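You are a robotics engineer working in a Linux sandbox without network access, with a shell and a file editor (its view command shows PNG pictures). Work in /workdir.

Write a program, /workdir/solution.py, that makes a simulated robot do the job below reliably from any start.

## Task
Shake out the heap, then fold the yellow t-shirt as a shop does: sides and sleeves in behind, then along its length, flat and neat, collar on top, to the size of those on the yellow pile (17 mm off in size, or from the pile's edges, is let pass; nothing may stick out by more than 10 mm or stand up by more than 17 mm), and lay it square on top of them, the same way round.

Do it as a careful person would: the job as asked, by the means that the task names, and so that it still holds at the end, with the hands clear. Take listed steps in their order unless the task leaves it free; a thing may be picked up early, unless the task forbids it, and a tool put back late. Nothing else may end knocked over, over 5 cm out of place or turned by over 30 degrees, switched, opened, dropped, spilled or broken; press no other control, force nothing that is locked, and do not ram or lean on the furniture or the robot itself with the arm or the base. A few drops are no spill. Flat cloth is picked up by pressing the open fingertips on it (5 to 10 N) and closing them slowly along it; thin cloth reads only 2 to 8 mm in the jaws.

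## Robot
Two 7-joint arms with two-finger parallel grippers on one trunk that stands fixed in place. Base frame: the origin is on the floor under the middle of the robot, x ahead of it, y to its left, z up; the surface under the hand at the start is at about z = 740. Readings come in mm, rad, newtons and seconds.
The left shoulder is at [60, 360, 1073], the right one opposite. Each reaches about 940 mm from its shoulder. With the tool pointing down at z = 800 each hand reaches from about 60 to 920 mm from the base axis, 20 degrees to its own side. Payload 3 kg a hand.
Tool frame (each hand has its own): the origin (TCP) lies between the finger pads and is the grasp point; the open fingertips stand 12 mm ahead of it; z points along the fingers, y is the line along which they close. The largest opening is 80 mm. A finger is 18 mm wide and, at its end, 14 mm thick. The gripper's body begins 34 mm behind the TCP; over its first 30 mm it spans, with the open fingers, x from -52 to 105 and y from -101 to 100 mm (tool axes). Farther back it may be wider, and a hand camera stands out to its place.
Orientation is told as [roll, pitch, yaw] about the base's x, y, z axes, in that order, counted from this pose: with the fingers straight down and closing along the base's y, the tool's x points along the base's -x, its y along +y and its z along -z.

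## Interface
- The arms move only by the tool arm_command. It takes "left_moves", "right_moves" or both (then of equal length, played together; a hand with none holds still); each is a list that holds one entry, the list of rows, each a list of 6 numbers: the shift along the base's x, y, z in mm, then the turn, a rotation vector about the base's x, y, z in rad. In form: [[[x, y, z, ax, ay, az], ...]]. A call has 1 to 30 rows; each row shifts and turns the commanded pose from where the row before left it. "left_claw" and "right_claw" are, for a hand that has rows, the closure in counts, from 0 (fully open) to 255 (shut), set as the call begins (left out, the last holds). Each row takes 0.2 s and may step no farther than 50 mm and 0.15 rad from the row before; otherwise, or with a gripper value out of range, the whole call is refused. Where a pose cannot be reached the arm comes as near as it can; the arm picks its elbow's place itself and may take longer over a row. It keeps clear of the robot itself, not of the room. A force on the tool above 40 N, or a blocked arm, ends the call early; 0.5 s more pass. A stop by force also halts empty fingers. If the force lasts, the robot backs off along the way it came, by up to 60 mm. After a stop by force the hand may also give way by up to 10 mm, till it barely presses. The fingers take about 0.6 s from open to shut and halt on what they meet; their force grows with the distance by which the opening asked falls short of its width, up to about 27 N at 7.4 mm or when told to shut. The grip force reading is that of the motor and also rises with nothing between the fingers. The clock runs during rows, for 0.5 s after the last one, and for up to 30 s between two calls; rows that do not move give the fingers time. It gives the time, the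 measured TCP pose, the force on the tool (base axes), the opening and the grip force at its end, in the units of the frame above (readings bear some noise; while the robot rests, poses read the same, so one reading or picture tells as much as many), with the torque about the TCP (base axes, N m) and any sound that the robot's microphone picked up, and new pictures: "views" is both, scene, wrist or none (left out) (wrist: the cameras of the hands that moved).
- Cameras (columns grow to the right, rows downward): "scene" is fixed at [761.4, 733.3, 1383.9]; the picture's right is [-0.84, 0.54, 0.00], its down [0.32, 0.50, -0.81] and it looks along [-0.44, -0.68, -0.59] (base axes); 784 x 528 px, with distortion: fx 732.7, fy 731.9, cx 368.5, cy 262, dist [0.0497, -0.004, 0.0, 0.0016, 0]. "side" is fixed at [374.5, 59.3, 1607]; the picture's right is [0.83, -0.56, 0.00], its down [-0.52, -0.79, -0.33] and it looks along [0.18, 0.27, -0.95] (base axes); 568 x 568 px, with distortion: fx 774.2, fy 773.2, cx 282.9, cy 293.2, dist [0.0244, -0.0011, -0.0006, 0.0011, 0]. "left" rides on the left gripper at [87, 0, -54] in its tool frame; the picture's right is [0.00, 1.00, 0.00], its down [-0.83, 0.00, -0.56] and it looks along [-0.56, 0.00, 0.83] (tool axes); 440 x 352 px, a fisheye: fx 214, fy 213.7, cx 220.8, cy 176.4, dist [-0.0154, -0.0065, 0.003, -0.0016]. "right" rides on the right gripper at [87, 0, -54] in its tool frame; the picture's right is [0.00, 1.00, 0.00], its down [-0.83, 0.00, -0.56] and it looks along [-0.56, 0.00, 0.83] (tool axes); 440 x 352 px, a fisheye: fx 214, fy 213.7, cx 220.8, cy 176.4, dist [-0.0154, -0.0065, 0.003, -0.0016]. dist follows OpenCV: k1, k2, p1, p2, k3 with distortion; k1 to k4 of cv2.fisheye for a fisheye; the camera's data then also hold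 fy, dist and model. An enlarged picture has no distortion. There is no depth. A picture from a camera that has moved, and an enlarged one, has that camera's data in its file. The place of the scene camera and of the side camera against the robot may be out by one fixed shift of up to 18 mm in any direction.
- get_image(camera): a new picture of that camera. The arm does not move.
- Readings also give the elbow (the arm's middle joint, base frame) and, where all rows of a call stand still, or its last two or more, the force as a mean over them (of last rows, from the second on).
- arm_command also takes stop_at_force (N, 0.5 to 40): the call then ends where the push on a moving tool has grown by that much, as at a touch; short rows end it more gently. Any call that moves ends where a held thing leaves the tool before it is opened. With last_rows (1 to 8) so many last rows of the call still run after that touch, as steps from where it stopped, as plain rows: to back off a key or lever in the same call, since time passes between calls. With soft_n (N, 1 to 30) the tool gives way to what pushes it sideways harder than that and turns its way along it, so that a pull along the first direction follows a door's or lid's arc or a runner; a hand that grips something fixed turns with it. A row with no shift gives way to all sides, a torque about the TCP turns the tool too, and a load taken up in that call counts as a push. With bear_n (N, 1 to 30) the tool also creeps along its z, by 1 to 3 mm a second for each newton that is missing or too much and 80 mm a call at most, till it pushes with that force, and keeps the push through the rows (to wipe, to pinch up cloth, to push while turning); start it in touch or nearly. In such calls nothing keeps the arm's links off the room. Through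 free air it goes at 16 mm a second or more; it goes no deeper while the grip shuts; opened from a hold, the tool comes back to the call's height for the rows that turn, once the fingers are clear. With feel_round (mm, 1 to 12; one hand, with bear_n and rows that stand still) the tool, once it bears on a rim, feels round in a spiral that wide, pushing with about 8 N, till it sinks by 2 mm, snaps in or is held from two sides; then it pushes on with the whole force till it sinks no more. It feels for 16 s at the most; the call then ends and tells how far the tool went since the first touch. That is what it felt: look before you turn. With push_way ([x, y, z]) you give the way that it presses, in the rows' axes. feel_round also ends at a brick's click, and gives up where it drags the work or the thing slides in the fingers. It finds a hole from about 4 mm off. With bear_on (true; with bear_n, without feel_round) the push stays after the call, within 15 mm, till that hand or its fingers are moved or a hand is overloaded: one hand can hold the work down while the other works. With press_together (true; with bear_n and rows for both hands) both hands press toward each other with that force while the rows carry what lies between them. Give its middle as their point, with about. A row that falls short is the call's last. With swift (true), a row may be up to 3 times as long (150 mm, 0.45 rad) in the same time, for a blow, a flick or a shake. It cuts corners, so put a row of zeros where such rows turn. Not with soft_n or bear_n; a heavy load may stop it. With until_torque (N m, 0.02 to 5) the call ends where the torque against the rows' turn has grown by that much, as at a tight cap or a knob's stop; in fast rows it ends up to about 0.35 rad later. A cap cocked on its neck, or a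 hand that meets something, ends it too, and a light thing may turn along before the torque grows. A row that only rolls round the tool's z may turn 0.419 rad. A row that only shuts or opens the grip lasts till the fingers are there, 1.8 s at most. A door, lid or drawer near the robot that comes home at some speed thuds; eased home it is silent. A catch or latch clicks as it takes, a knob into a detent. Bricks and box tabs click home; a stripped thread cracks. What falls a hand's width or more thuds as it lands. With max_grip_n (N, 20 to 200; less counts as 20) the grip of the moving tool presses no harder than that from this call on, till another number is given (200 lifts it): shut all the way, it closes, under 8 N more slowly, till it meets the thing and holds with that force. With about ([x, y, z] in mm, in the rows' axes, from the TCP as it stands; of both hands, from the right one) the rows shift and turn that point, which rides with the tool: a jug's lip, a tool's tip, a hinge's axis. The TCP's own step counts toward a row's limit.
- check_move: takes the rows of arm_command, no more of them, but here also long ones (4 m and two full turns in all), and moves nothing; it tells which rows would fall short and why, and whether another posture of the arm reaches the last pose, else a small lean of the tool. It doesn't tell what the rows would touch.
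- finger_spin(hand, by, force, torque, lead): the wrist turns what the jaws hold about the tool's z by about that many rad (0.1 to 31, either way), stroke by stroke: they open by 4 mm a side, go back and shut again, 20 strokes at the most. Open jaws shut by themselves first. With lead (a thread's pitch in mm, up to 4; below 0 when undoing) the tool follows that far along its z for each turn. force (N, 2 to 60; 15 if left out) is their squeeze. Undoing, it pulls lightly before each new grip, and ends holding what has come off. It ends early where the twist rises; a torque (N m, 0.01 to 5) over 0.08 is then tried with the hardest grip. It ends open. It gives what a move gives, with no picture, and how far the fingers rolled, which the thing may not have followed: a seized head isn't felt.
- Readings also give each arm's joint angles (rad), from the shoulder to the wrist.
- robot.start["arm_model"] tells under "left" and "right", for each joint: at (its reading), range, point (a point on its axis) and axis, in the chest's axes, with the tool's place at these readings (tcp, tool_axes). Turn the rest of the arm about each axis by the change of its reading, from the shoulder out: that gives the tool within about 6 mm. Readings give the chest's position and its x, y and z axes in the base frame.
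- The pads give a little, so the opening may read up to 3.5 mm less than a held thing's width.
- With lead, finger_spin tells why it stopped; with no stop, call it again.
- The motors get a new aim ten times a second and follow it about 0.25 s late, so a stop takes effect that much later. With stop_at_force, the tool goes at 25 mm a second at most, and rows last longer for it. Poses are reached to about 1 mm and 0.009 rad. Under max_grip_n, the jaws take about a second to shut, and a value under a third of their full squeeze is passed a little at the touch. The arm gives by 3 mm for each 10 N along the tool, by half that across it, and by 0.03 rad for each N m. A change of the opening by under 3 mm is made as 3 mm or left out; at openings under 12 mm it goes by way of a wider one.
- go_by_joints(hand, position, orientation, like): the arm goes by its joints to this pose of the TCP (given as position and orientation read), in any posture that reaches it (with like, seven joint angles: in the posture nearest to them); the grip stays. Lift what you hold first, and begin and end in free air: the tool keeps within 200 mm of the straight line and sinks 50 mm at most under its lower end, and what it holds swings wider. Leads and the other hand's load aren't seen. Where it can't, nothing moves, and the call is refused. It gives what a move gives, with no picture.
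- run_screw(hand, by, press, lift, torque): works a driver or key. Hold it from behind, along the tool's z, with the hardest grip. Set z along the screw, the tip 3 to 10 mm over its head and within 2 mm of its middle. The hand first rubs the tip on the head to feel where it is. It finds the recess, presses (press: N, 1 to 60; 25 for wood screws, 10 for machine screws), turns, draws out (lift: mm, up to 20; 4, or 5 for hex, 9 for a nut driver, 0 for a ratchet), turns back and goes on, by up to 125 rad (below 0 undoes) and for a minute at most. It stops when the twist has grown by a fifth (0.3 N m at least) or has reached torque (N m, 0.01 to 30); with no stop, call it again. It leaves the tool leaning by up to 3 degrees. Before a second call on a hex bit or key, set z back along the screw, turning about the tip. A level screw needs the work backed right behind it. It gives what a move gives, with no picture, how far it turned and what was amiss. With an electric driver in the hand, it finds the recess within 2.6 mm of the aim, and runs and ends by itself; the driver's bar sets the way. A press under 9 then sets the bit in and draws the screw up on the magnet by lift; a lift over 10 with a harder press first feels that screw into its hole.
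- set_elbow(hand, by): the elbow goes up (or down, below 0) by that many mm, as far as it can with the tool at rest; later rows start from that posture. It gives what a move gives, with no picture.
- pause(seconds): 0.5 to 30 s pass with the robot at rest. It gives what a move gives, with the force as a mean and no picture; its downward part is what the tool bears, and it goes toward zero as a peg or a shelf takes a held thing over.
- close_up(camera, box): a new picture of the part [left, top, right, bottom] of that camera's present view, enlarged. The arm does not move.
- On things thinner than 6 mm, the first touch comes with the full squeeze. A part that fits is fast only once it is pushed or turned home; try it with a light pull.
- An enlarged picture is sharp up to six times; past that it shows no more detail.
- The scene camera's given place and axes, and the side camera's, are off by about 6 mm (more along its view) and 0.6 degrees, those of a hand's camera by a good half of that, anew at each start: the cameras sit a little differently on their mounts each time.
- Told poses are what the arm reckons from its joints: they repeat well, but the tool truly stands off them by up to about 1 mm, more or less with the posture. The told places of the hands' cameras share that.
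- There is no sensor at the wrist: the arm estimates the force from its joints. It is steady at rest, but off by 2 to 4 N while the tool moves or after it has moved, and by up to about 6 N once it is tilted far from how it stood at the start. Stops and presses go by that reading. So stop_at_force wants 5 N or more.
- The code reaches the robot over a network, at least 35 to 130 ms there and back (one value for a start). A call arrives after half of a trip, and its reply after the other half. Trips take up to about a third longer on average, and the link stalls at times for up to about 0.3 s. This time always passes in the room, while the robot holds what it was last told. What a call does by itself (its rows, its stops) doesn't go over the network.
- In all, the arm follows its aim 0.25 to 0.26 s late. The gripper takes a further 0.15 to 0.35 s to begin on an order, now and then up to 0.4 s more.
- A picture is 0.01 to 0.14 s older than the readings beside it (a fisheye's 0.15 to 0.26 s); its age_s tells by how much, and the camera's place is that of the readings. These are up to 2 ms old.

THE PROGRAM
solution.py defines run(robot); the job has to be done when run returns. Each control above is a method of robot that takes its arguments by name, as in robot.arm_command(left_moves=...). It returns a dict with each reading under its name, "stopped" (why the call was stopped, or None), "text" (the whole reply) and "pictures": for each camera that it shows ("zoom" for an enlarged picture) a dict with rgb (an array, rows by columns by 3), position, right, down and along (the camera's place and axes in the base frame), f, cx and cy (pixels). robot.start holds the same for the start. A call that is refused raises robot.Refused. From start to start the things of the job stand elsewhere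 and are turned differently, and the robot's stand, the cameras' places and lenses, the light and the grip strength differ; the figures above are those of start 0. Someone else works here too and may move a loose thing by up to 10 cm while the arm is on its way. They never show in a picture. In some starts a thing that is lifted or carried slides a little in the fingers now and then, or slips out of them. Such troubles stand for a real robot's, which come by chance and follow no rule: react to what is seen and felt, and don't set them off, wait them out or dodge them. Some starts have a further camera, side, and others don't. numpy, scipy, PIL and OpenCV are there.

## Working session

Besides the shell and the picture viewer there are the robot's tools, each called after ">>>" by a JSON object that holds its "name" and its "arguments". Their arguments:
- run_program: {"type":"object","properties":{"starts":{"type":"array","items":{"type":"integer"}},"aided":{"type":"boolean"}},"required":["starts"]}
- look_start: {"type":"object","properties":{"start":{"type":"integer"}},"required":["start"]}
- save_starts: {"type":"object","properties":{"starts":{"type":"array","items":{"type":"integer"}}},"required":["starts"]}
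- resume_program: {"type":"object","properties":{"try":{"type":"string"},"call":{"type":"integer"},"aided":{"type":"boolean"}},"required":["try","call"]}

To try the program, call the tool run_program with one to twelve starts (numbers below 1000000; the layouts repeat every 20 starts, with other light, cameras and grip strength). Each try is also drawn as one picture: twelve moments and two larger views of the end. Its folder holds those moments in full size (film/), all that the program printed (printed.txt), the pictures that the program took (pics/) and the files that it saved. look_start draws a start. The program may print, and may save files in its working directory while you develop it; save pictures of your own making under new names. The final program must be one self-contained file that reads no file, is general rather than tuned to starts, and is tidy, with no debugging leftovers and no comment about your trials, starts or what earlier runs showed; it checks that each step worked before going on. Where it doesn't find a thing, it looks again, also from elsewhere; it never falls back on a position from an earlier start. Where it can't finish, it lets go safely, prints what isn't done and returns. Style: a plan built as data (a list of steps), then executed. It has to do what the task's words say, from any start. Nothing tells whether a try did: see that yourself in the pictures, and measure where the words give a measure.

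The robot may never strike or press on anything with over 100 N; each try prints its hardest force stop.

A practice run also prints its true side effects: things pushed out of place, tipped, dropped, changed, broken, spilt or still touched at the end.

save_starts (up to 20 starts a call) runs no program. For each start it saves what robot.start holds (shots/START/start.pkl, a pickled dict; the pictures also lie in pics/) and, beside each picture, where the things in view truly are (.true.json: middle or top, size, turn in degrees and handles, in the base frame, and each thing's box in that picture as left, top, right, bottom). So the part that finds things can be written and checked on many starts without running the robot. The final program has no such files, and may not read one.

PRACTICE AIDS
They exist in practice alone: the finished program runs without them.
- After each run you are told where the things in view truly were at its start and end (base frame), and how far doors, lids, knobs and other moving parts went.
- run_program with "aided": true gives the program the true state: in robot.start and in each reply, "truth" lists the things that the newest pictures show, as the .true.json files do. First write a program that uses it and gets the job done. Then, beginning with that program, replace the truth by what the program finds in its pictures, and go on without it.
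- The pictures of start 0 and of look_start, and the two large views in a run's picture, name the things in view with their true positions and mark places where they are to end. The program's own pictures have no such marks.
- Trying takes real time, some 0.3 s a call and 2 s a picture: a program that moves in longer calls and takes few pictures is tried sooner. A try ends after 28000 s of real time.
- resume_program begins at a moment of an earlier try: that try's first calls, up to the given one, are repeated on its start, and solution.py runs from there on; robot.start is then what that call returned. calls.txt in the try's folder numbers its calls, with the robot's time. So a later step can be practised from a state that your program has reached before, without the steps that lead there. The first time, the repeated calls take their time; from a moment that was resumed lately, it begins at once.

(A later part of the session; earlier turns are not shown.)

View /workdir/tmp/all_right.png

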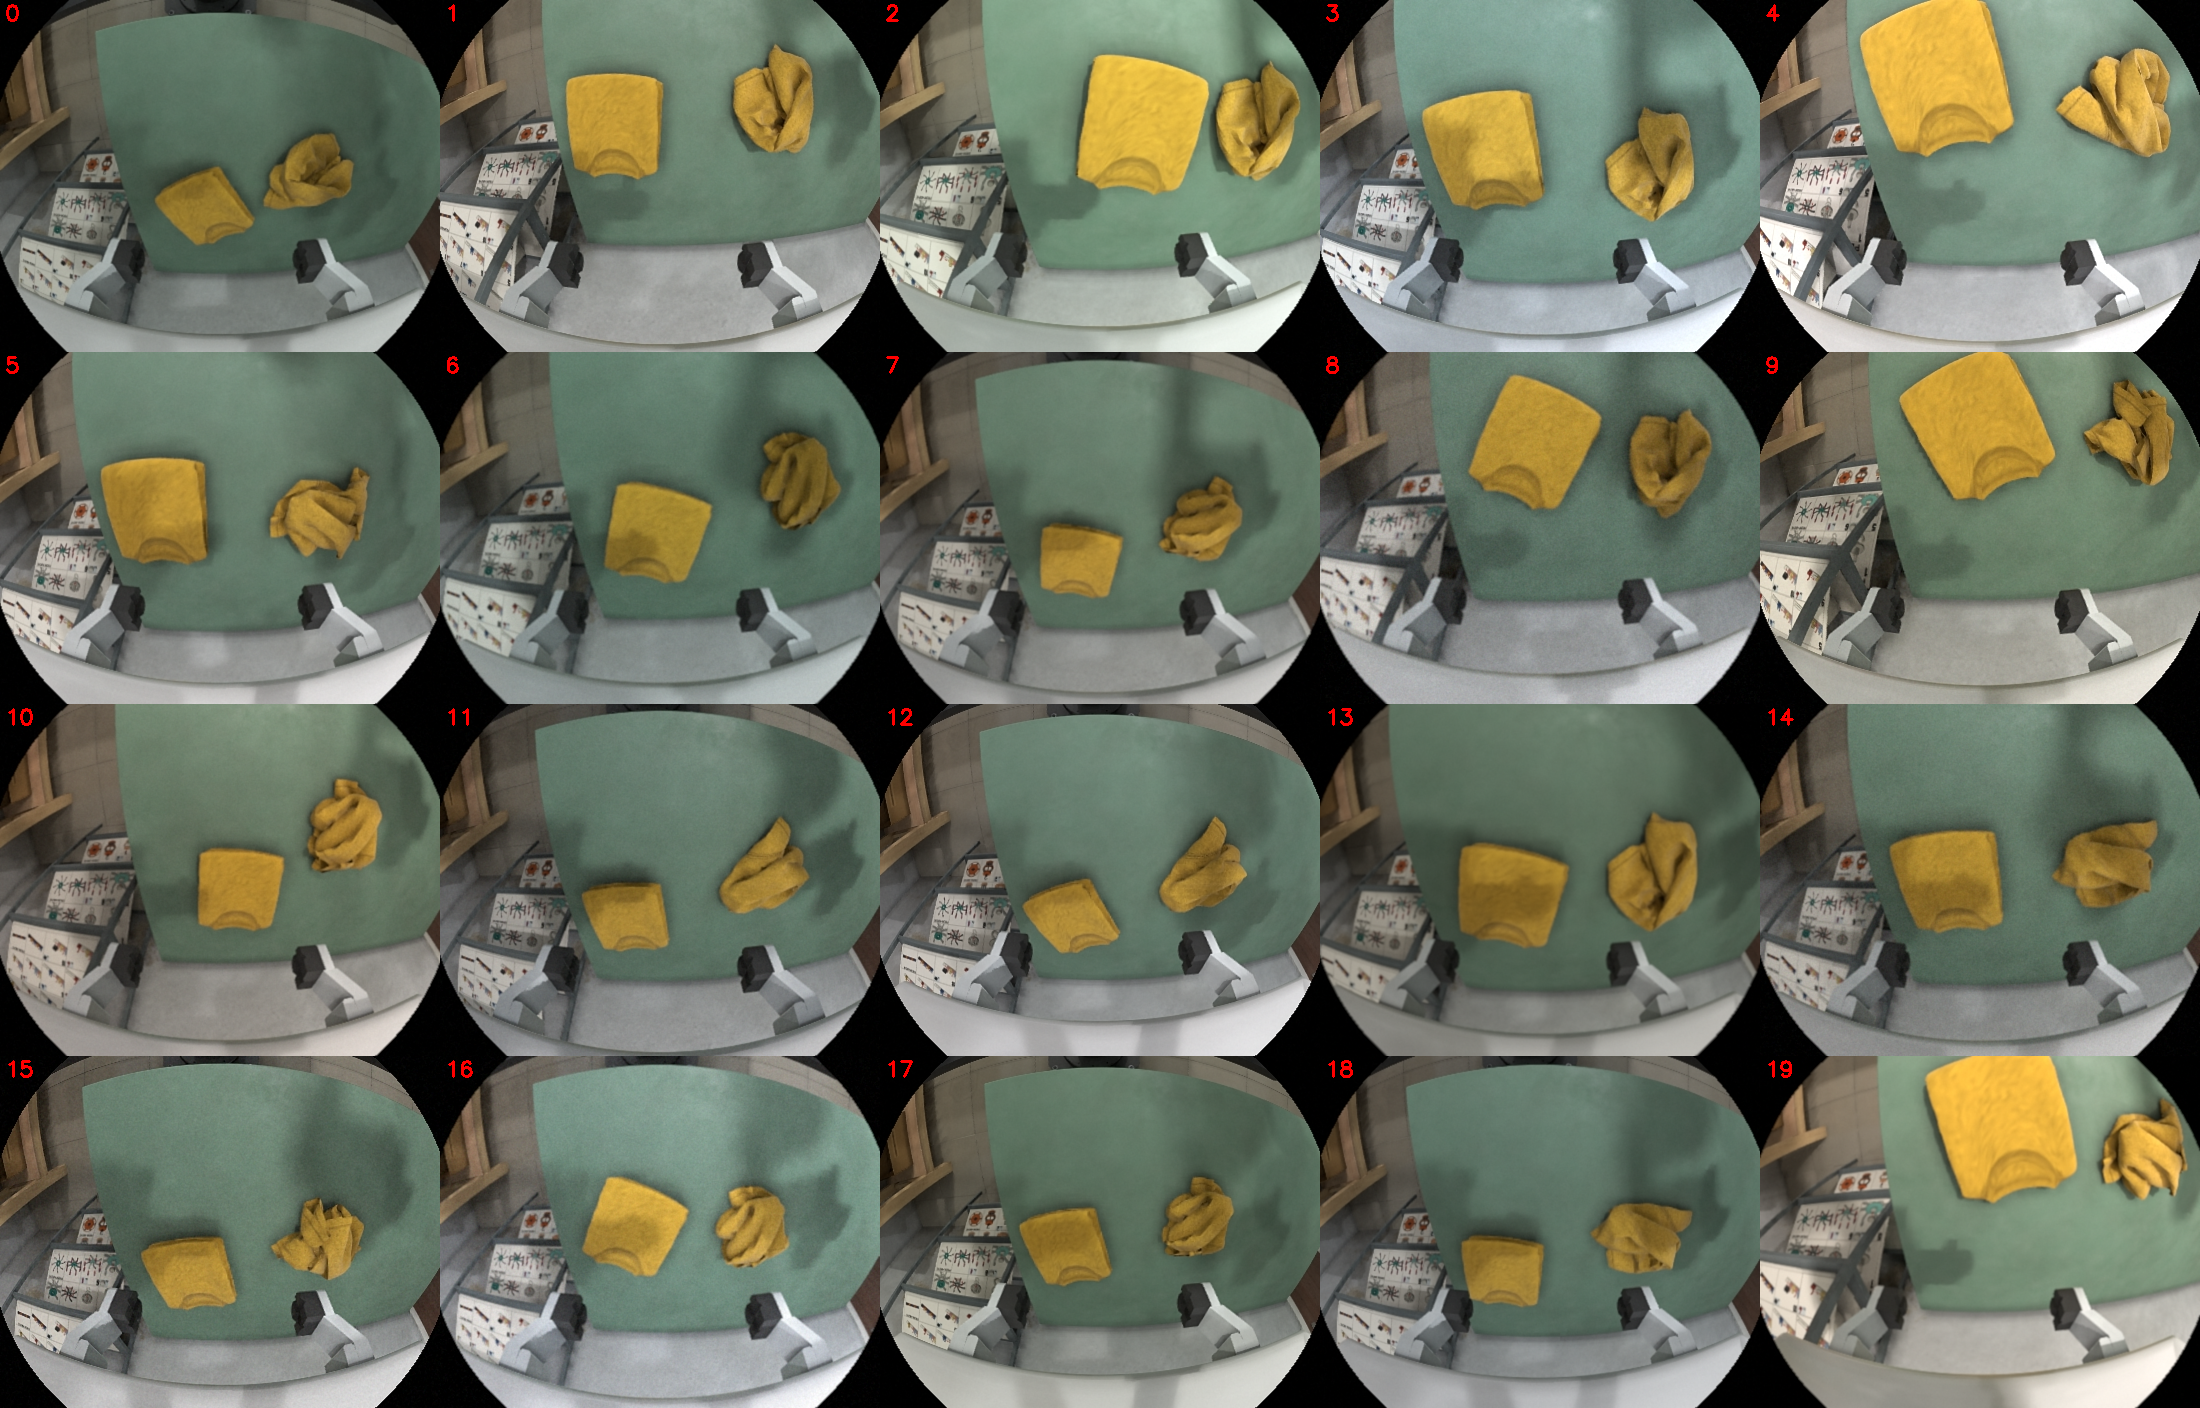

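View /workdir/tmp/all_scene.png

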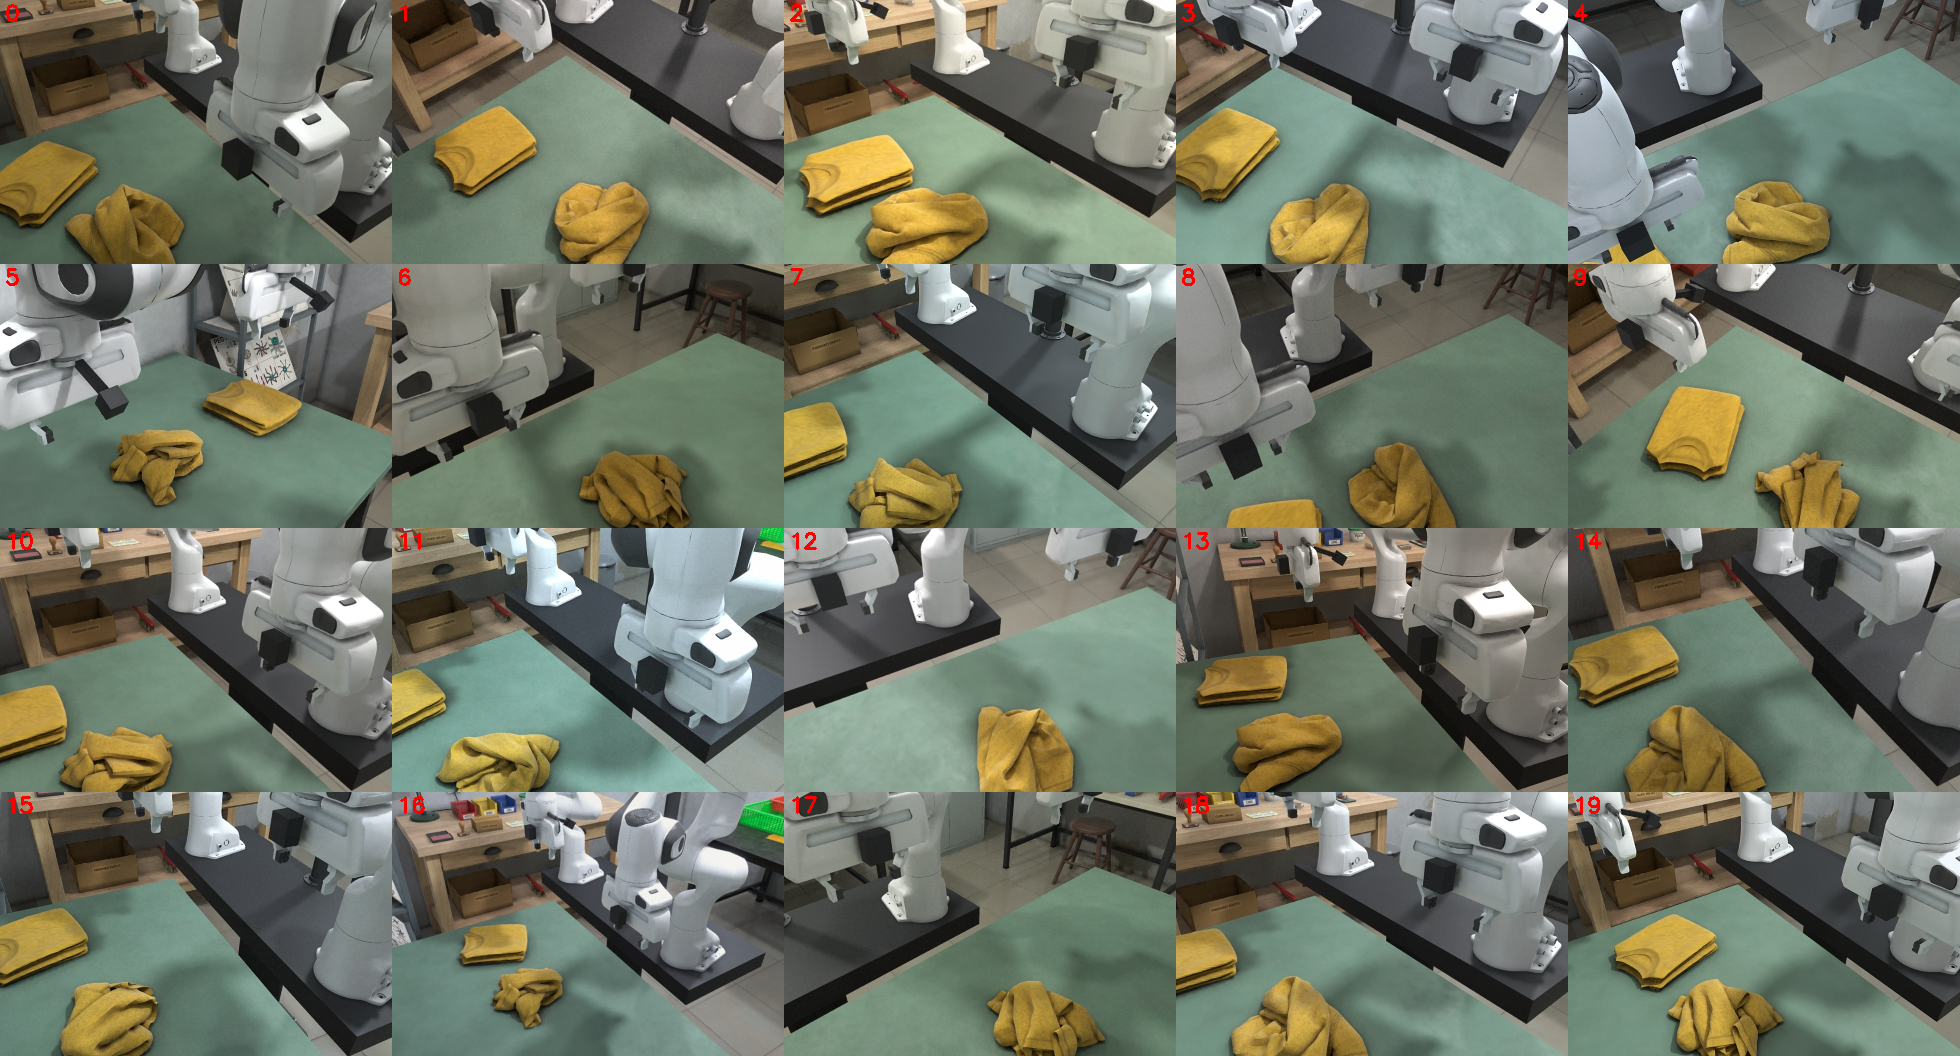

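View /workdir/tmp/all_side.png

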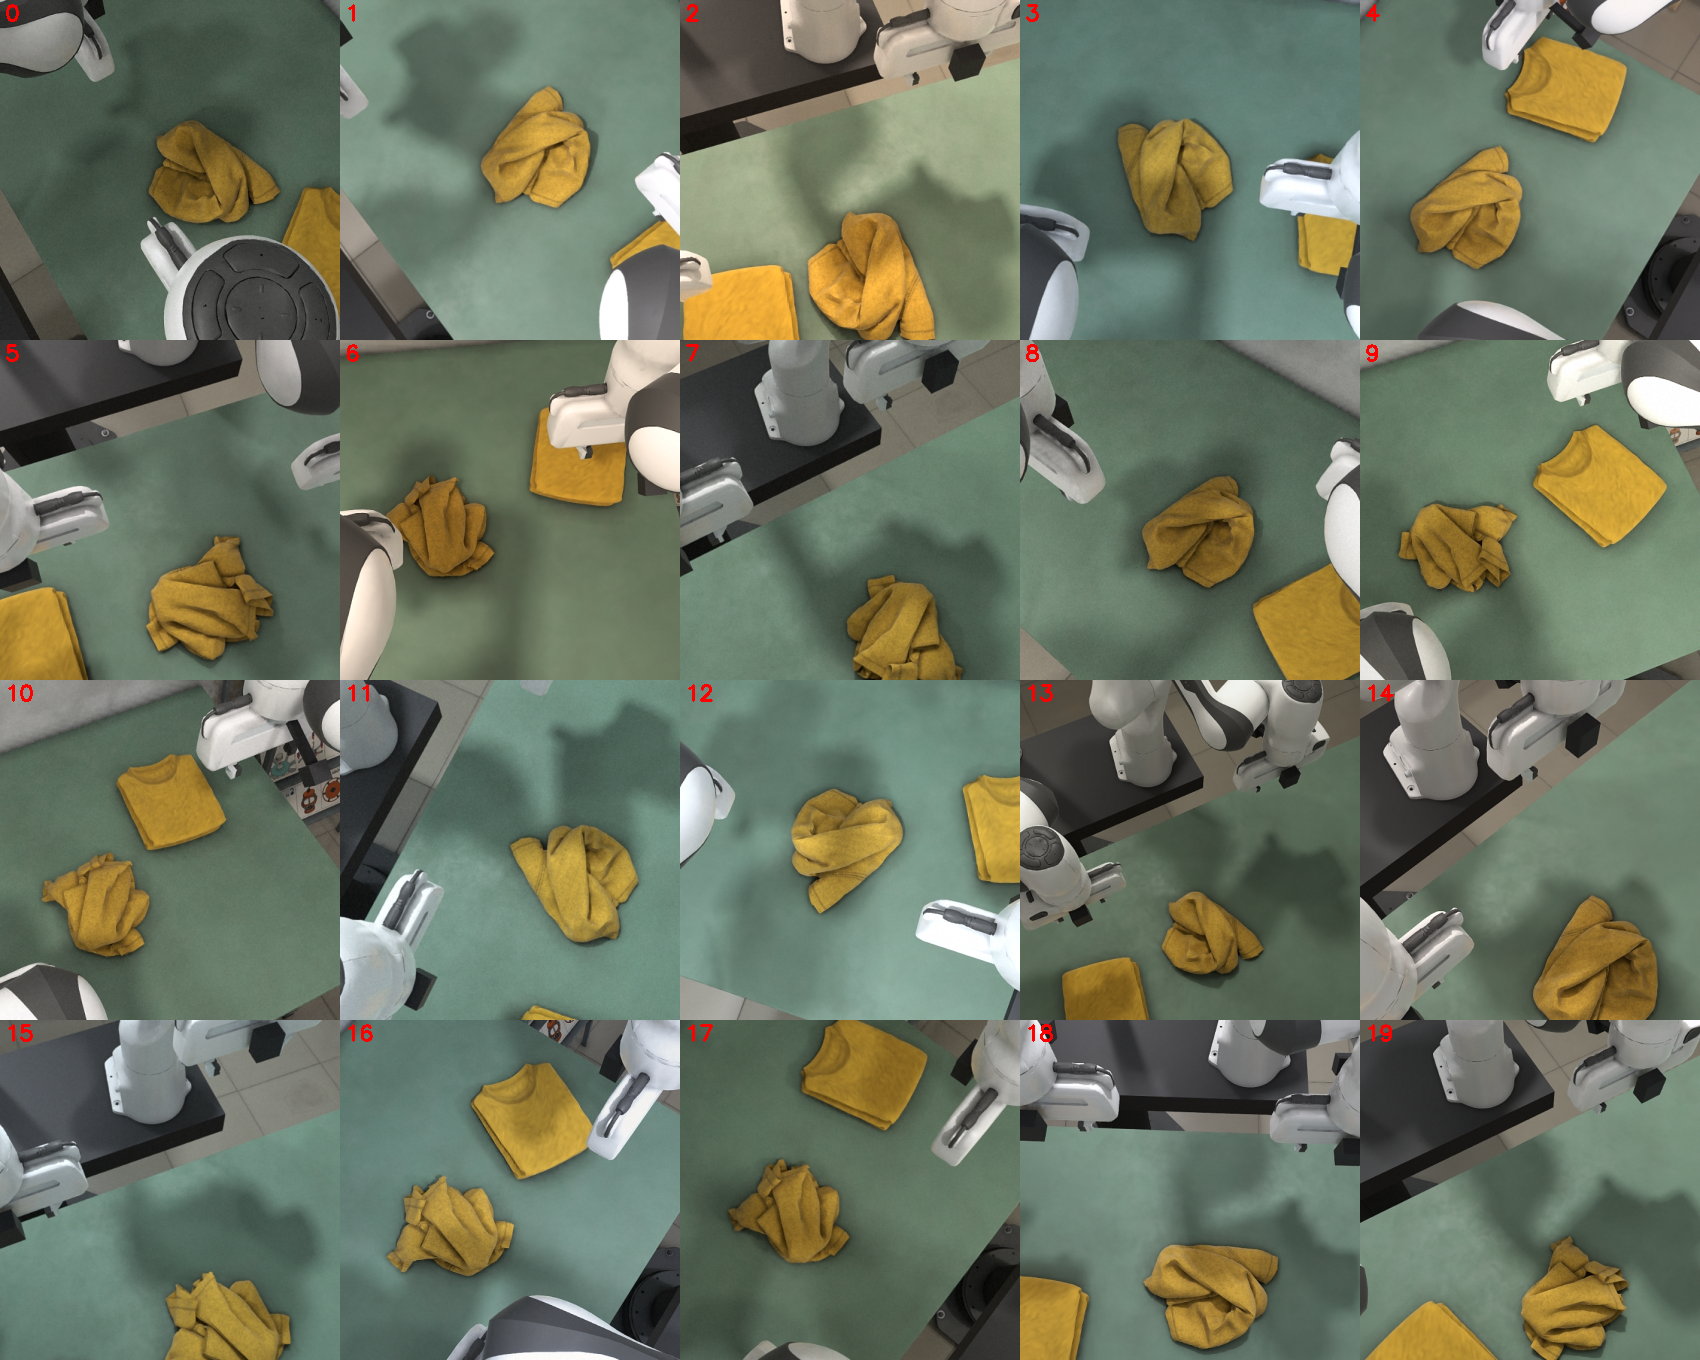

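>>> {"name": "look_start", "arguments": {"start": 1}}

```text
t: 0.0
left_position: [380.4, 504.5, 1054.4]
left_orientation: [0.0, -0.002, 0.002]
left_wrist_force: [0.0, 0.0, 0.0]
left_moment: [0.0, 0.0, 0.0]
left_opening: 80.0
left_grip_force: 0.0
left_joint angles: [-0.449, -0.602, 0.024, 2.693, 0.017, 1.051, -0.436]
left_elbow: [-39.0, 310.0, 1379.9]
right_position: [589.7, 29.7, 1100.8]
right_orientation: [0.0, 0.0, 0.002]
right_wrist_force: [0.0, 0.0, 0.0]
right_moment: [0.0, 0.0, 0.0]
right_opening: 80.0
right_grip_force: 0.1
right_joint angles: [0.565, 0.325, 0.082, 1.559, -0.026, 1.26, 0.649]
right_elbow: [207.1, -259.0, 1346.0]
chest position: [0.1, -0.1, 1073.0]
chest axes: [[1.0, 0.0004, 0.0], [-0.0004, 1.0, 0.0], [0.0, 0.0, 1.0]]
pictures: runs/002_start1/pics/000_scene.png, runs/002_start1/pics/000_right.png, runs/002_start1/pics/000_left.png, runs/002_start1/pics/000_side.png
```

```bash
cd /workdir; cat > lib0.py <<'EOF'
import numpy as np, cv2
def project(cam, P):
    P=np.asarray(P,float)
    d=P-np.asarray(cam['position'])
    x=d@np.asarray(cam['right']); y=d@np.asarray(cam['down']); z=d@np.asarray(cam['along'])
    f=cam['f']; fy=cam.get('fy',f); k=cam.get('dist')
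    if cam.get('model')=='fisheye':
        r=np.hypot(x,y)+1e-9; th=np.arctan2(r,z); t2=th*th
        td=th*(1+t2*(k[0]+t2*(k[1]+t2*(k[2]+t2*k[3]))))
        u=x/r*td; v=y/r*td; ok=th<1.3
    else:
        ok=z>1; z=np.where(ok,z,1)
        u=x/z; v=y/z
        if k is not None:
            r2=u*u+v*v; ok&=r2<1.5; g=1+r2*(k[0]+r2*(k[1]+r2*k[4]))
            u,v=u*g+2*k[2]*u*v+k[3]*(r2+2*u*u), v*g+k[2]*(r2+2*v*v)+2*k[3]*u*v
    return np.stack([u*f+cam['cx'],v*fy+cam['cy']],-1),ok
def ortho(cam,z=740,xr=(100,1200),yr=(-400,900),s=2.0):
    xs=np.arange(xr[1],xr[0],-s); ys=np.arange(yr[1],yr[0],-s)
    X,Y=np.meshgrid(xs,ys,indexing='ij')
    uv,ok=project(cam,np.stack([X,Y,np.full_like(X,z)],-1))
    uv[~ok]=-10
    return cv2.remap(np.ascontiguousarray(cam['rgb']),uv[...,0].astype('f4'),uv[...,1].astype('f4'),cv2.INTER_LINEAR)
def grid(im,xr=(100,1200),yr=(-400,900),s=2.0):
    im=im.copy()
    for x in range(-(-xr[0]//100)*100,xr[1],100):
        r=int((xr[1]-x)/s); cv2.line(im,(0,r),(12,r),(255,255,255),1); cv2.putText(im,str(x),(14,r+4),0,0.35,(255,255,255),1)
        for y in range(-(-yr[0]//100)*100,yr[1],100):
            cv2.circle(im,(int((yr[1]-y)/s),r),1,(255,255,255),-1)
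    for y in range(-(-yr[0]//100)*100,yr[1],100):
        c=int((yr[1]-y)/s); cv2.putText(im,str(y),(c-12,12),0,0.35,(255,255,255),1)
    return im
EOF
python3 -c "
from lib0 import *
import pickle
rows=[]
for s in (0,7,16):
    d=pickle.load(open(f'shots/{s}/start.pkl','rb'))
    rows.append(np.hstack([grid(ortho(d['pictures'][c],s=2.5),s=2.5) for c in ('left','right','scene')]))
cv2.imwrite('tmp/o.png',np.vstack(rows)[:,:,::-1])
"
```

```text
(no output)
```

View /workdir/tmp/o.png

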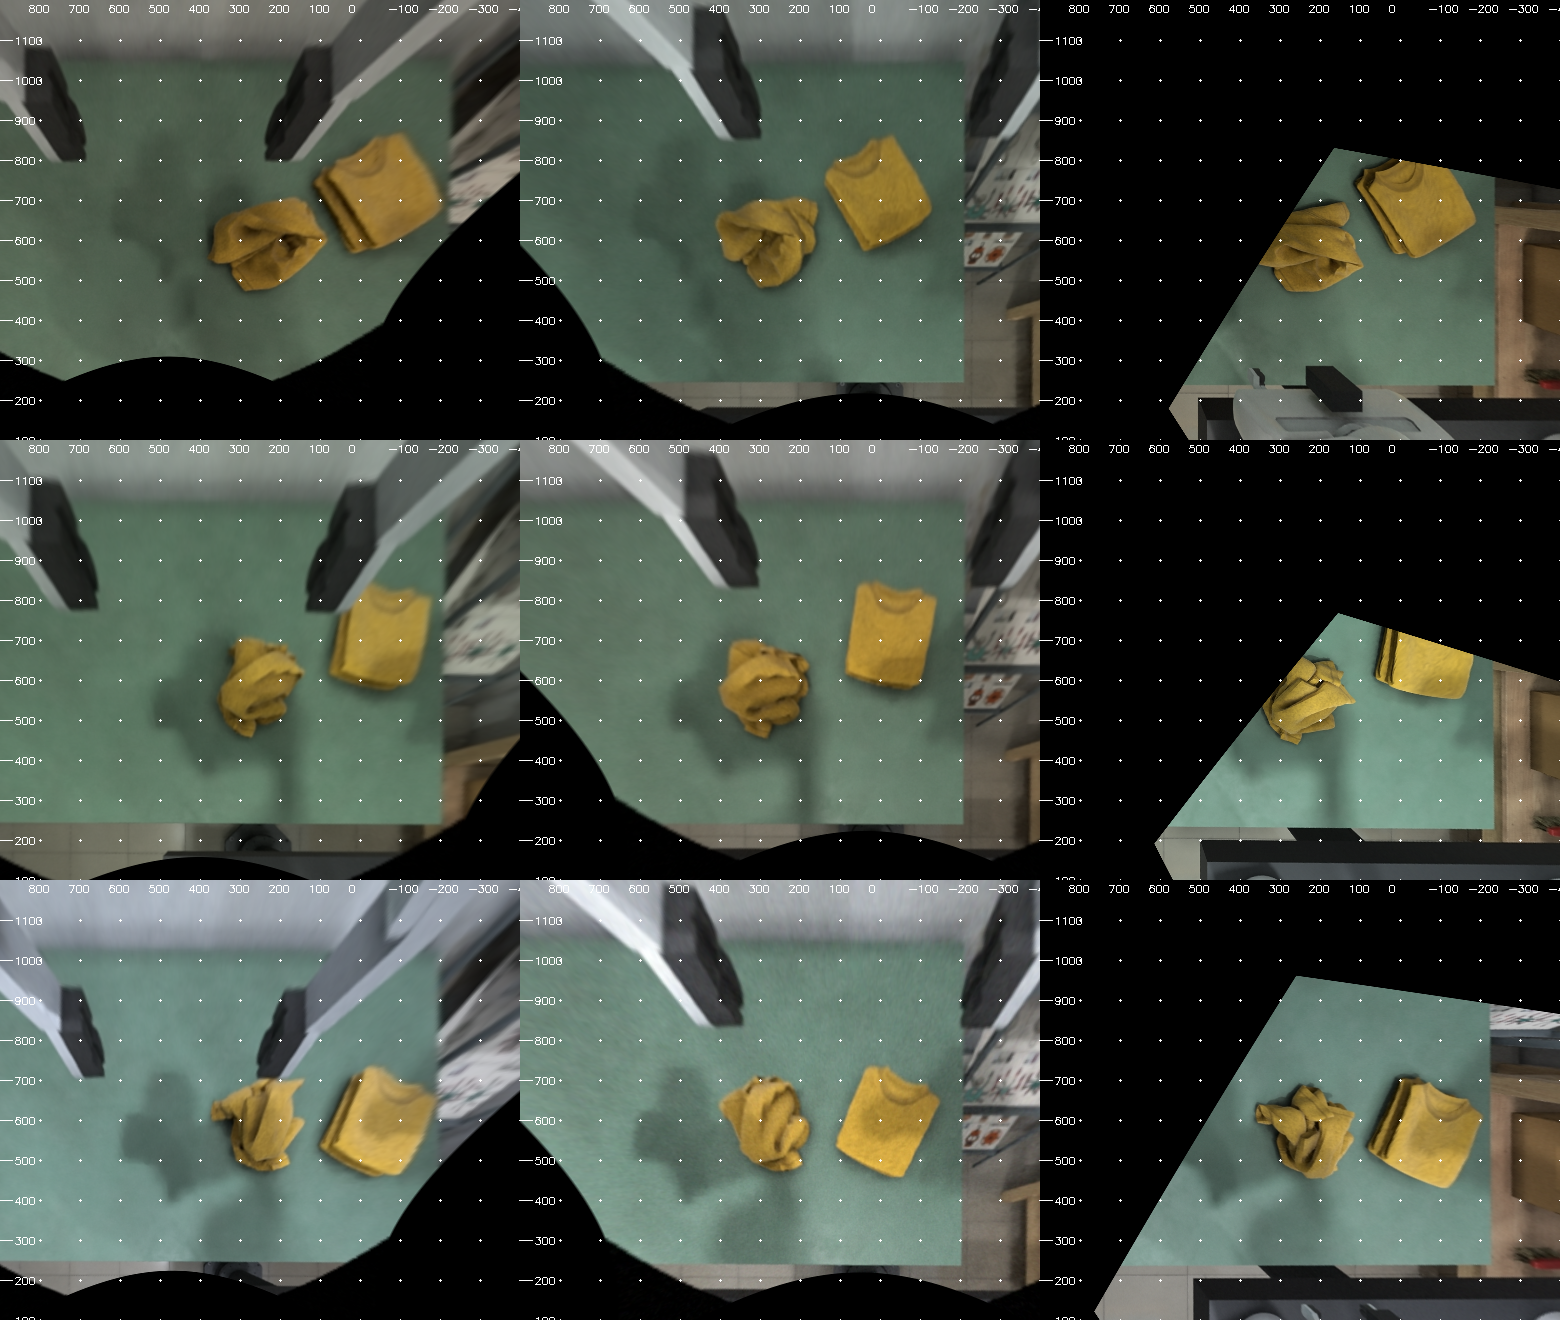

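View /workdir/runs/002_start1/pics/000_scene.png

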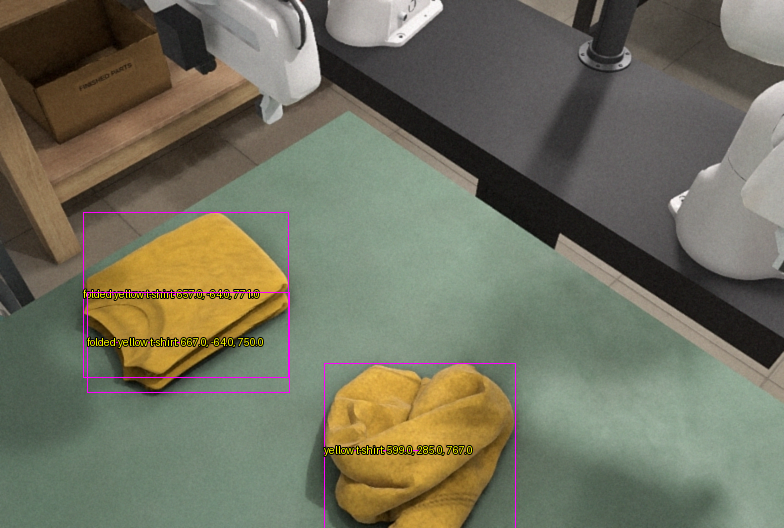

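```bash
cd /workdir; cat > dev.py <<'EOF'
import time, pickle
import numpy as np, cv2
from scipy.spatial.transform import Rotation as Rot
R0=np.diag([-1.,1.,-1.])
def rot(yaw=0,tilt=0,az=0):
    """deg: closing line turned by yaw; fingers leaned by tilt toward azimuth az"""
    a=np.radians(az)
    return Rot.from_rotvec(np.radians(tilt)*np.array([np.sin(a),-np.cos(a),0])).as_matrix()@Rot.from_euler('z',yaw,degrees=True).as_matrix()@R0
class Bot:
    def __init__(s,robot):
        s.r=robot; s.last=robot.start; s.n=0; s.log=[]
    def pos(s,h): return np.array(s.last[h+'_position'],float)
    def R(s,h): return Rot.from_euler('xyz',s.last[h+'_orientation']).as_matrix()@R0
    def call(s,name,**k):
        t0=time.time(); r=getattr(s.r,name)(**k)
        if 'left_position' in r: s.last=r
        l=s.last
        print(f"[{name} {time.time()-t0:.1f}s] t={l['t']:.1f} stop={r.get('stopped')}",*[f"| {h[0]} {l[h+'_position']} {l[h+'_orientation']} F{l[h+'_wrist_force']} o{l[h+'_opening']} g{l[h+'_grip_force']}" for h in ('left','right') if h+'_moves' in k or k.get('hand')==h],flush=True)
        if r.get('truth'):
            tr=r['truth']; tr=tr if isinstance(tr,list) else tr.get('things',[])
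            for o in tr:
                if o['name']=='yellow t-shirt': print('    truth',{a:b for a,b in o.items() if a not in('name','box')}); break
        return r
    def path(s,left=None,right=None,step=45,**k):
        """left/right: lists of (pos,R) waypoints"""
        W={h:[(s.pos(h),s.R(h))]+[(np.array(p,float),R) for p,R in w] for h,w in (('left',left),('right',right)) if w}
        rows={h:[] for h in W}
        mx=0.43 if k.get('swift') else 0.14
        for i in range(1,len(next(iter(W.values())))):
            D={}
            for h,w in W.items():
                if w[i][1] is None: w[i]=(w[i][0],w[i-1][1])
                D[h]=np.r_[w[i][0]-w[i-1][0],Rot.from_matrix(w[i][1]@w[i-1][1].T).as_rotvec()]
            n=max(1,*[int(np.ceil(max(np.linalg.norm(d[:3])/step,np.linalg.norm(d[3:])/mx))) for d in D.values()])
            for h in W: rows[h]+=[(D[h]/n).tolist()]*n
        return s.rows(rows,**k)
    def rows(s,rows,**k):
        N=len(next(iter(rows.values()))); views=k.pop('views',None)
        for i in range(0,N,30):
            kk=dict(k)
            if views and i+30>=N: kk['views']=views
            r=s.call('arm_command',**{h+'_moves':[[list(map(float,x)) for x in v[i:i+30]]] for h,v in rows.items()},**kk)
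            if r['stopped']: break
        return r
    def go(s,h,p,R=None,**k): return s.path(**{h:[(p,R)]},**k)
    def claw(s,h,c,n=3,**k): return s.rows({h:[[0]*6]*n},**{h+'_claw':int(c)},**k)
    def pic(s,c): return s.call('get_image',camera=c)['pictures'][c]
EOF
cat > exp.py <<'EOF'
def run(robot):
    b=Bot(robot)
    print(robot.start.keys())
    b.path(left=[([590,270,900],rot(0))],right=[([400,-200,1050],rot(90))])
    b.go('left',[590,270,770],step=30)
    b.claw('left',255,4)
    b.go('left',[450,270,1350],step=45)
    b.pic('right'); b.pic('scene')
    print(b.last['text'])
    b.call('pause',seconds=3)
    b.pic('right')
EOF
cat dev.py exp.py > solution.py
```

```text
(no output)
```

>>> {"name": "run_program", "arguments": {"starts": [0], "aided": true}}

```text
start 0: the program ran to its end; ended at 15 s after 8 calls; force stops 0; side effects: child tee is still touched; picture: runs/003_start0/film.png
truly, at the start (base frame, mm): yellow t-shirt middle [595.0, 261.0, 767.0], its own corners (two of the hem, then the upper outer ends) [[605.0, 256.0, 741.0], [572.0, 305.0, 741.0], [550.0, 339.0, 742.0], [645.0, 184.0, 741.0]], the middle of its top edge [599.0, 369.0, 743.0], 25% lying open; folded yellow t-shirt middle [695.0, 14.0, 771.0], turned -60.0 degrees
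truly, at the end (base frame, mm): yellow t-shirt middle [454.0, 263.0, 1310.0], its own corners (two of the hem, then the upper outer ends) [[463.0, 267.0, 1307.0], [426.0, 268.0, 1267.0], [403.0, 302.0, 1281.0], [516.0, 251.0, 1218.0]], the middle of its top edge [458.0, 337.0, 1260.0], 17% lying open
, [495.0, 188.0, 1253.0], [539.0, 288.0, 1307.0], [350.0, 313.0, 1287.0]], 'top_z': 1370.0, 'own_corners': [[463.0, 268.0, 1306.0], [427.0, 267.0, 1266.0], [403.0, 301.0, 1280.0], [518.0, 254.0, 1217.0]], 'lies_open': 0.17, 'neck': [459.0, 338.0, 1259.0]}
[get_image 2.3s] t=11.0 stop=None
    truth {'centre': [455.0, 263.0, 1309.0], 'corners': [[371.0, 222.0, 1299.0], [495.0, 187.0, 1253.0], [540.0, 288.0, 1307.0], [349.0, 313.0, 1287.0]], 'top_z': 1370.0, 'own_corners': [[463.0, 267.0, 1306.0], [427.0, 266.0, 1267.0], [403.0, 301.0, 1280.0], [516.0, 254.0, 1217.0]], 'lies_open': 0.17, 'neck': [459.0, 336.0, 1258.0]}
[get_image 1.9s] t=11.0 stop=None
    truth {'centre': [454.0, 263.0, 1309.0], 'corners': [[377.0, 215.0, 1303.0], [493.0, 186.0, 1254.0], [501.0, 331.0, 1281.0], [349.0, 313.0, 1288.0]], 'top_z': 1370.0, 'own_corners': [[463.0, 267.0, 1306.0], [427.0, 267.0, 1266.0], [403.0, 301.0, 1280.0], [515.0, 253.0, 1217.0]], 'lies_open': 0.17, 'neck': [459.0, 336.0, 1258.0]}
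t: 11.0
left_position: [449.2, 269.3, 1348.6]
left_orientation: [0.004, 0.004, 0.002]
left_wrist_force: [0.3, -0.4, -1.6]
left_moment: [0.11, 0.13, 0.13]
left_opening: 15.8
left_grip_force: 24.1
left_joint angles: [-0.072, -0.412, 0.213, 1.763, 0.084, 1.785, 0.143]
left_elbow: [9.0, 338.9, 1395.1]
right_position: [400.4, -199.3, 1050.0]
right_orientation: [0.002, 0.003, 1.569]
right_wrist_force: [-0.4, 0.2, 0.6]
right_moment: [-0.1, 0.09, -0.14]
right_opening: 80.0
right_grip_force: 0.0
right_joint angles: [0.745, -0.527, -0.29, 2.628, -0.171, 1.031, -0.988]
right_elbow: [9.1, -438.9, 1386.3]
left joints allow a turn about the tool's z of: [4.014, -2.094]
chest position: [0.1, -0.0, 1072.9]
chest axes: [[1.0, 0.0, -0.0002], [0.0, 1.0, 0.0], [0.0002, 0.0, 1.0]]
[pause 27.9s] t=14.7 stop=None
    truth {'centre': [454.0, 263.0, 1310.0], 'corners': [[376.0, 215.0, 1304.0], [493.0, 186.0, 1255.0], [501.0, 332.0, 1282.0], [349.0, 314.0, 1289.0]], 'top_z': 1371.0, 'own_corners': [[463.0, 267.0, 1307.0], [426.0, 268.0, 1267.0], [403.0, 302.0, 1281.0], [516.0, 251.0, 1218.0]], 'lies_open': 0.17, 'neck': [458.0, 337.0, 1260.0]}
[get_image 1.4s] t=14.7 stop=None
    truth {'centre': [454.0, 263.0, 1310.0], 'corners': [[376.0, 215.0, 1304.0], [493.0, 186.0, 1255.0], [501.0, 332.0, 1282.0], [349.0, 314.0, 1289.0]], 'top_z': 1371.0, 'own_corners': [[463.0, 267.0, 1307.0], [426.0, 268.0, 1267.0], [403.0, 302.0, 1281.0], [516.0, 251.0, 1218.0]], 'lies_open': 0.17, 'neck': [458.0, 337.0, 1260.0]}
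```

```bash
cd /workdir; cut -c1-220 runs/003_start0/printed.txt | grep -v truth | head -20; cat runs/003_start0/calls.txt | cut -c1-200; ls runs/003_start0/*
```

```text
dict_keys(['stopped', 'text', 't', 'left_position', 'left_orientation', 'left_wrist_force', 'left_moment', 'left_opening', 'left_grip_force', 'left_joint angles', 'left_elbow', 'right_position', 'right_orientation', 'rig
[arm_command 1.8s] t=3.0 stop=None | l [590.2, 270.7, 900.1] [0.002, 0.0, 0.0] F[0.3, 0.8, 1.6] o80.0 g0.0 | r [399.5, -199.4, 1050.3] [0.001, 0.0, 1.574] F[0.4, 0.8, 0.7] o80.0 g0.2
[arm_command 4.8s] t=4.5 stop=None | l [590.2, 268.8, 770.6] [0.0, 0.0, 0.0] F[-0.7, -0.5, 3.7] o80.0 g0.0
[arm_command 25.2s] t=7.7 stop=None | l [590.7, 269.4, 770.9] [0.002, 0.0, 0.002] F[1.7, 0.2, 6.2] o16.1 g25.0
[arm_command 28.4s] t=11.0 stop=None | l [449.2, 269.3, 1348.6] [0.004, 0.004, 0.002] F[0.3, -0.4, -1.6] o15.8 g24.1
[get_image 2.3s] t=11.0 stop=None
[get_image 1.9s] t=11.0 stop=None
t: 11.0
left_position: [449.2, 269.3, 1348.6]
left_orientation: [0.004, 0.004, 0.002]
left_wrist_force: [0.3, -0.4, -1.6]
left_moment: [0.11, 0.13, 0.13]
left_opening: 15.8
left_grip_force: 24.1
left_joint angles: [-0.072, -0.412, 0.213, 1.763, 0.084, 1.785, 0.143]
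left_elbow: [9.0, 338.9, 1395.1]
right_position: [400.4, -199.3, 1050.0]
right_orientation: [0.002, 0.003, 1.569]
right_wrist_force: [-0.4, 0.2, 0.6]
right_moment: [-0.1, 0.09, -0.14]
1 3.0 s arm_command
2 4.5 s arm_command
3 7.7 s arm_command
4 11.0 s arm_command
5 11.1 s get_image
6 11.1 s get_image
7 14.7 s pause
8 14.7 s get_image
runs/003_start0/calls.txt
runs/003_start0/film.png
runs/003_start0/printed.txt
runs/003_start0/solution.py

runs/003_start0/film:
00_0s.png
01_0s.png
02_8s.png
03_8s.png
04_8s.png
05_8s.png
06_11s.png
07_11s.png
08_11s.png
09_11s.png
10_15s.png
11_15s.png

runs/003_start0/pics:
000_left.json
000_left.png
000_right.json
000_right.png
000_scene.json
000_scene.png
000_side.json
000_side.png
006_right.json
006_right.png
007_scene.json
007_scene.png
009_right.json
009_right.png
```

View /workdir/runs/003_start0/film.png

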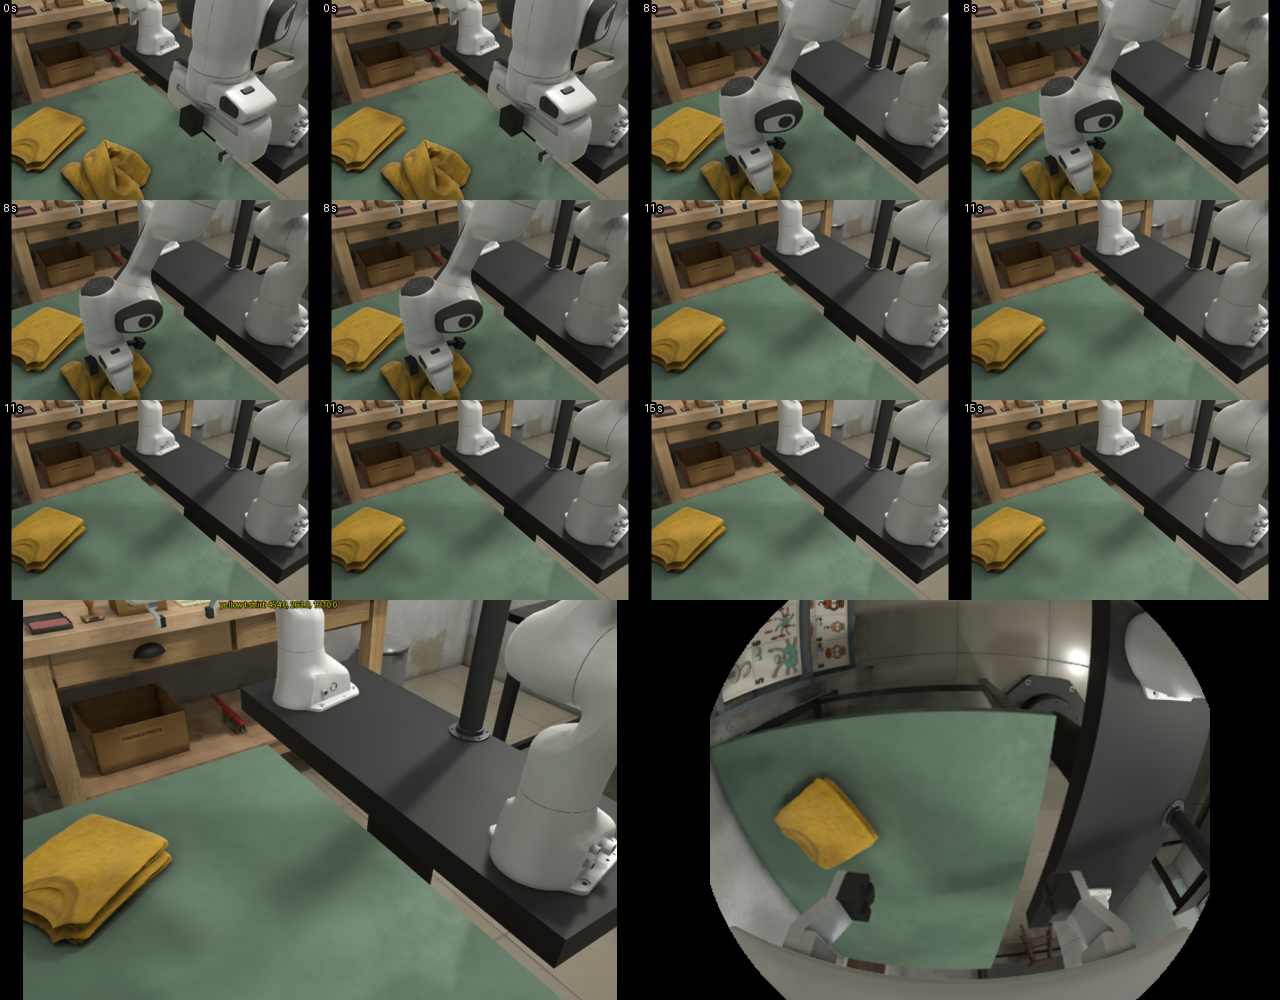

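```bash
cd /workdir; which gcc g++ cc clang tcc rustc go as ld node; python3 -V; python3 -c "
import pkgutil; print(sorted(m.name for m in pkgutil.iter_modules() if 'site-packages' in str(m.module_finder) or 'dist-packages' in str(m.module_finder)))"; lscpu | grep -E 'Model name|Flags' | cut -c1-300
cat > kin.py <<'EOF'
import numpy as np, pickle
from scipy.spatial.transform import Rotation as Rot
from dev import rot,R0
AM=pickle.load(open('/workdir/shots/0/start.pkl','rb'))['arm_model']
CH=np.array([0,0,1073.])
def rod(a,t):
    K=np.array([[0,-a[2],a[1]],[a[2],0,-a[0]],[-a[1],a[0],0]]); return np.eye(3)+np.sin(t)*K+(1-np.cos(t))*K@K
def fk(h,q):
    m=AM[h]; R=np.eye(3); t=np.zeros(3); ax=[];pt=[]
    for i in range(7):
        a=np.array(m['axis'][i]); a/=np.linalg.norm(a); p=np.array(m['point'][i])
        ax.append(R@a); pt.append(R@p+t+CH)
        Ri=rod(a,q[i]-m['at'][i]); t=R@(p-Ri@p)+t; R=R@Ri
    T=np.array(m['tool_axes']).T
    return R@np.array(m['tcp'])+t+CH,R@T,np.array(ax),np.array(pt)
def ik(h,p,R,q=None,it=80):
    m=AM[h]; q=np.array(m['at'] if q is None else q,float); lo,hi=np.array(m['range']).T
    for _ in range(it):
        P,Q,ax,pt=fk(h,q)
        e=np.r_[(np.array(p)-P)/300,Rot.from_matrix(R@Q.T).as_rotvec()]
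        if np.linalg.norm(e)<1e-3: break
        J=np.vstack([np.cross(ax,P-pt).T/300,ax.T]); w=np.ones(7)
        for k in range(2):
            Jw=J*w; dq=w*(Jw.T@np.linalg.solve(Jw@Jw.T+1e-3*np.eye(6),e))
            w=np.where(((q<=lo+.021)&(dq<0))|((q>=hi-.021)&(dq>0)),0,w)
        dq*=min(1,.3/np.abs(dq).max()); q=np.clip(q+dq,lo+.02,hi-.02)
    return q,np.linalg.norm(e[:3])*300,np.linalg.norm(e[3:])
EOF
python3 -c "
from kin import *
for h,p,R in [('left',[450,250,1420],rot(0)),('left',[450,250,1500],rot(0)),('right',[400,150,1420],rot(0)),('right',[400,150,1480],rot(0,30,55)),('right',[675,190,752],rot(0)),('right',[675,190,752],rot(0,20,42)),('left',[600,400,1300],rot(0,-34,0)),('left',[747,-64,790],rot(0)),('left',[345,190,752],rot(0)),('left',[280,400,752],rot(0))]:
    q,a,b=ik(h,p,R); print(h,p,q.round(2),round(a,1),round(b,3))
"
```

```text
Python 3.13.15
['OpenGL', 'PIL', 'absl', 'etils', 'fsspec', 'glfw', 'importlib_resources', 'mujoco', 'numpy', 'scipy', 'typing_extensions', 'zipp']
left [450, 250, 1420] [-0.18 -0.29  0.33  1.43  0.1   1.98  0.18] 0.0 0.0
left [450, 250, 1500] [-0.14  0.02  0.43  0.81 -0.01  2.31  0.28] 0.0 0.0
right [400, 150, 1420] [ 0.92  0.63  0.34  0.26 -0.25  2.26  1.06] 44.5 0.029
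right [400, 150, 1480] [ 0.81  0.13  0.21  1.   -0.05  1.49  1.  ] 0.1 0.0
right [675, 190, 752] [ 0.73  1.42  0.    0.55 -0.    1.16  0.73] 28.2 0.012
right [675, 190, 752] [ 0.69  1.23  0.06  1.05 -0.08  0.52  0.77] 0.0 0.0
left [600, 400, 1300] [-0.04  0.79 -0.08  0.23 -0.01  2.7  -0.12] 16.1 0.005
left [747, -64, 790] [ 0.54  1.38  0.03  0.55 -0.03  1.21  0.56] 3.9 0.003
left [345, 190, 752] [ 0.51  0.32 -0.03  2.86 -0.2  -0.04  0.69] 0.1 0.0
left [280, 400, 752] [-0.92  0.56  0.93  3.02  1.11 -0.49 -1.13] 0.0 0.0which: no gcc in (/usr/local/sbin:/usr/local/bin:/usr/sbin:/usr/bin:/sbin:/bin)
which: no g++ in (/usr/local/sbin:/usr/local/bin:/usr/sbin:/usr/bin:/sbin:/bin)
which: no cc in (/usr/local/sbin:/usr/local/bin:/usr/sbin:/usr/bin:/sbin:/bin)
which: no clang in (/usr/local/sbin:/usr/local/bin:/usr/sbin:/usr/bin:/sbin:/bin)
which: no tcc in (/usr/local/sbin:/usr/local/bin:/usr/sbin:/usr/bin:/sbin:/bin)
which: no rustc in (/usr/local/sbin:/usr/local/bin:/usr/sbin:/usr/bin:/sbin:/bin)
which: no go in (/usr/local/sbin:/usr/local/bin:/usr/sbin:/usr/bin:/sbin:/bin)
which: no as in (/usr/local/sbin:/usr/local/bin:/usr/sbin:/usr/bin:/sbin:/bin)
which: no ld in (/usr/local/sbin:/usr/local/bin:/usr/sbin:/usr/bin:/sbin:/bin)
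which: no node in (/usr/local/sbin:/usr/local/bin:/usr/sbin:/usr/bin:/sbin:/bin)
bash: lscpu: command not found
```

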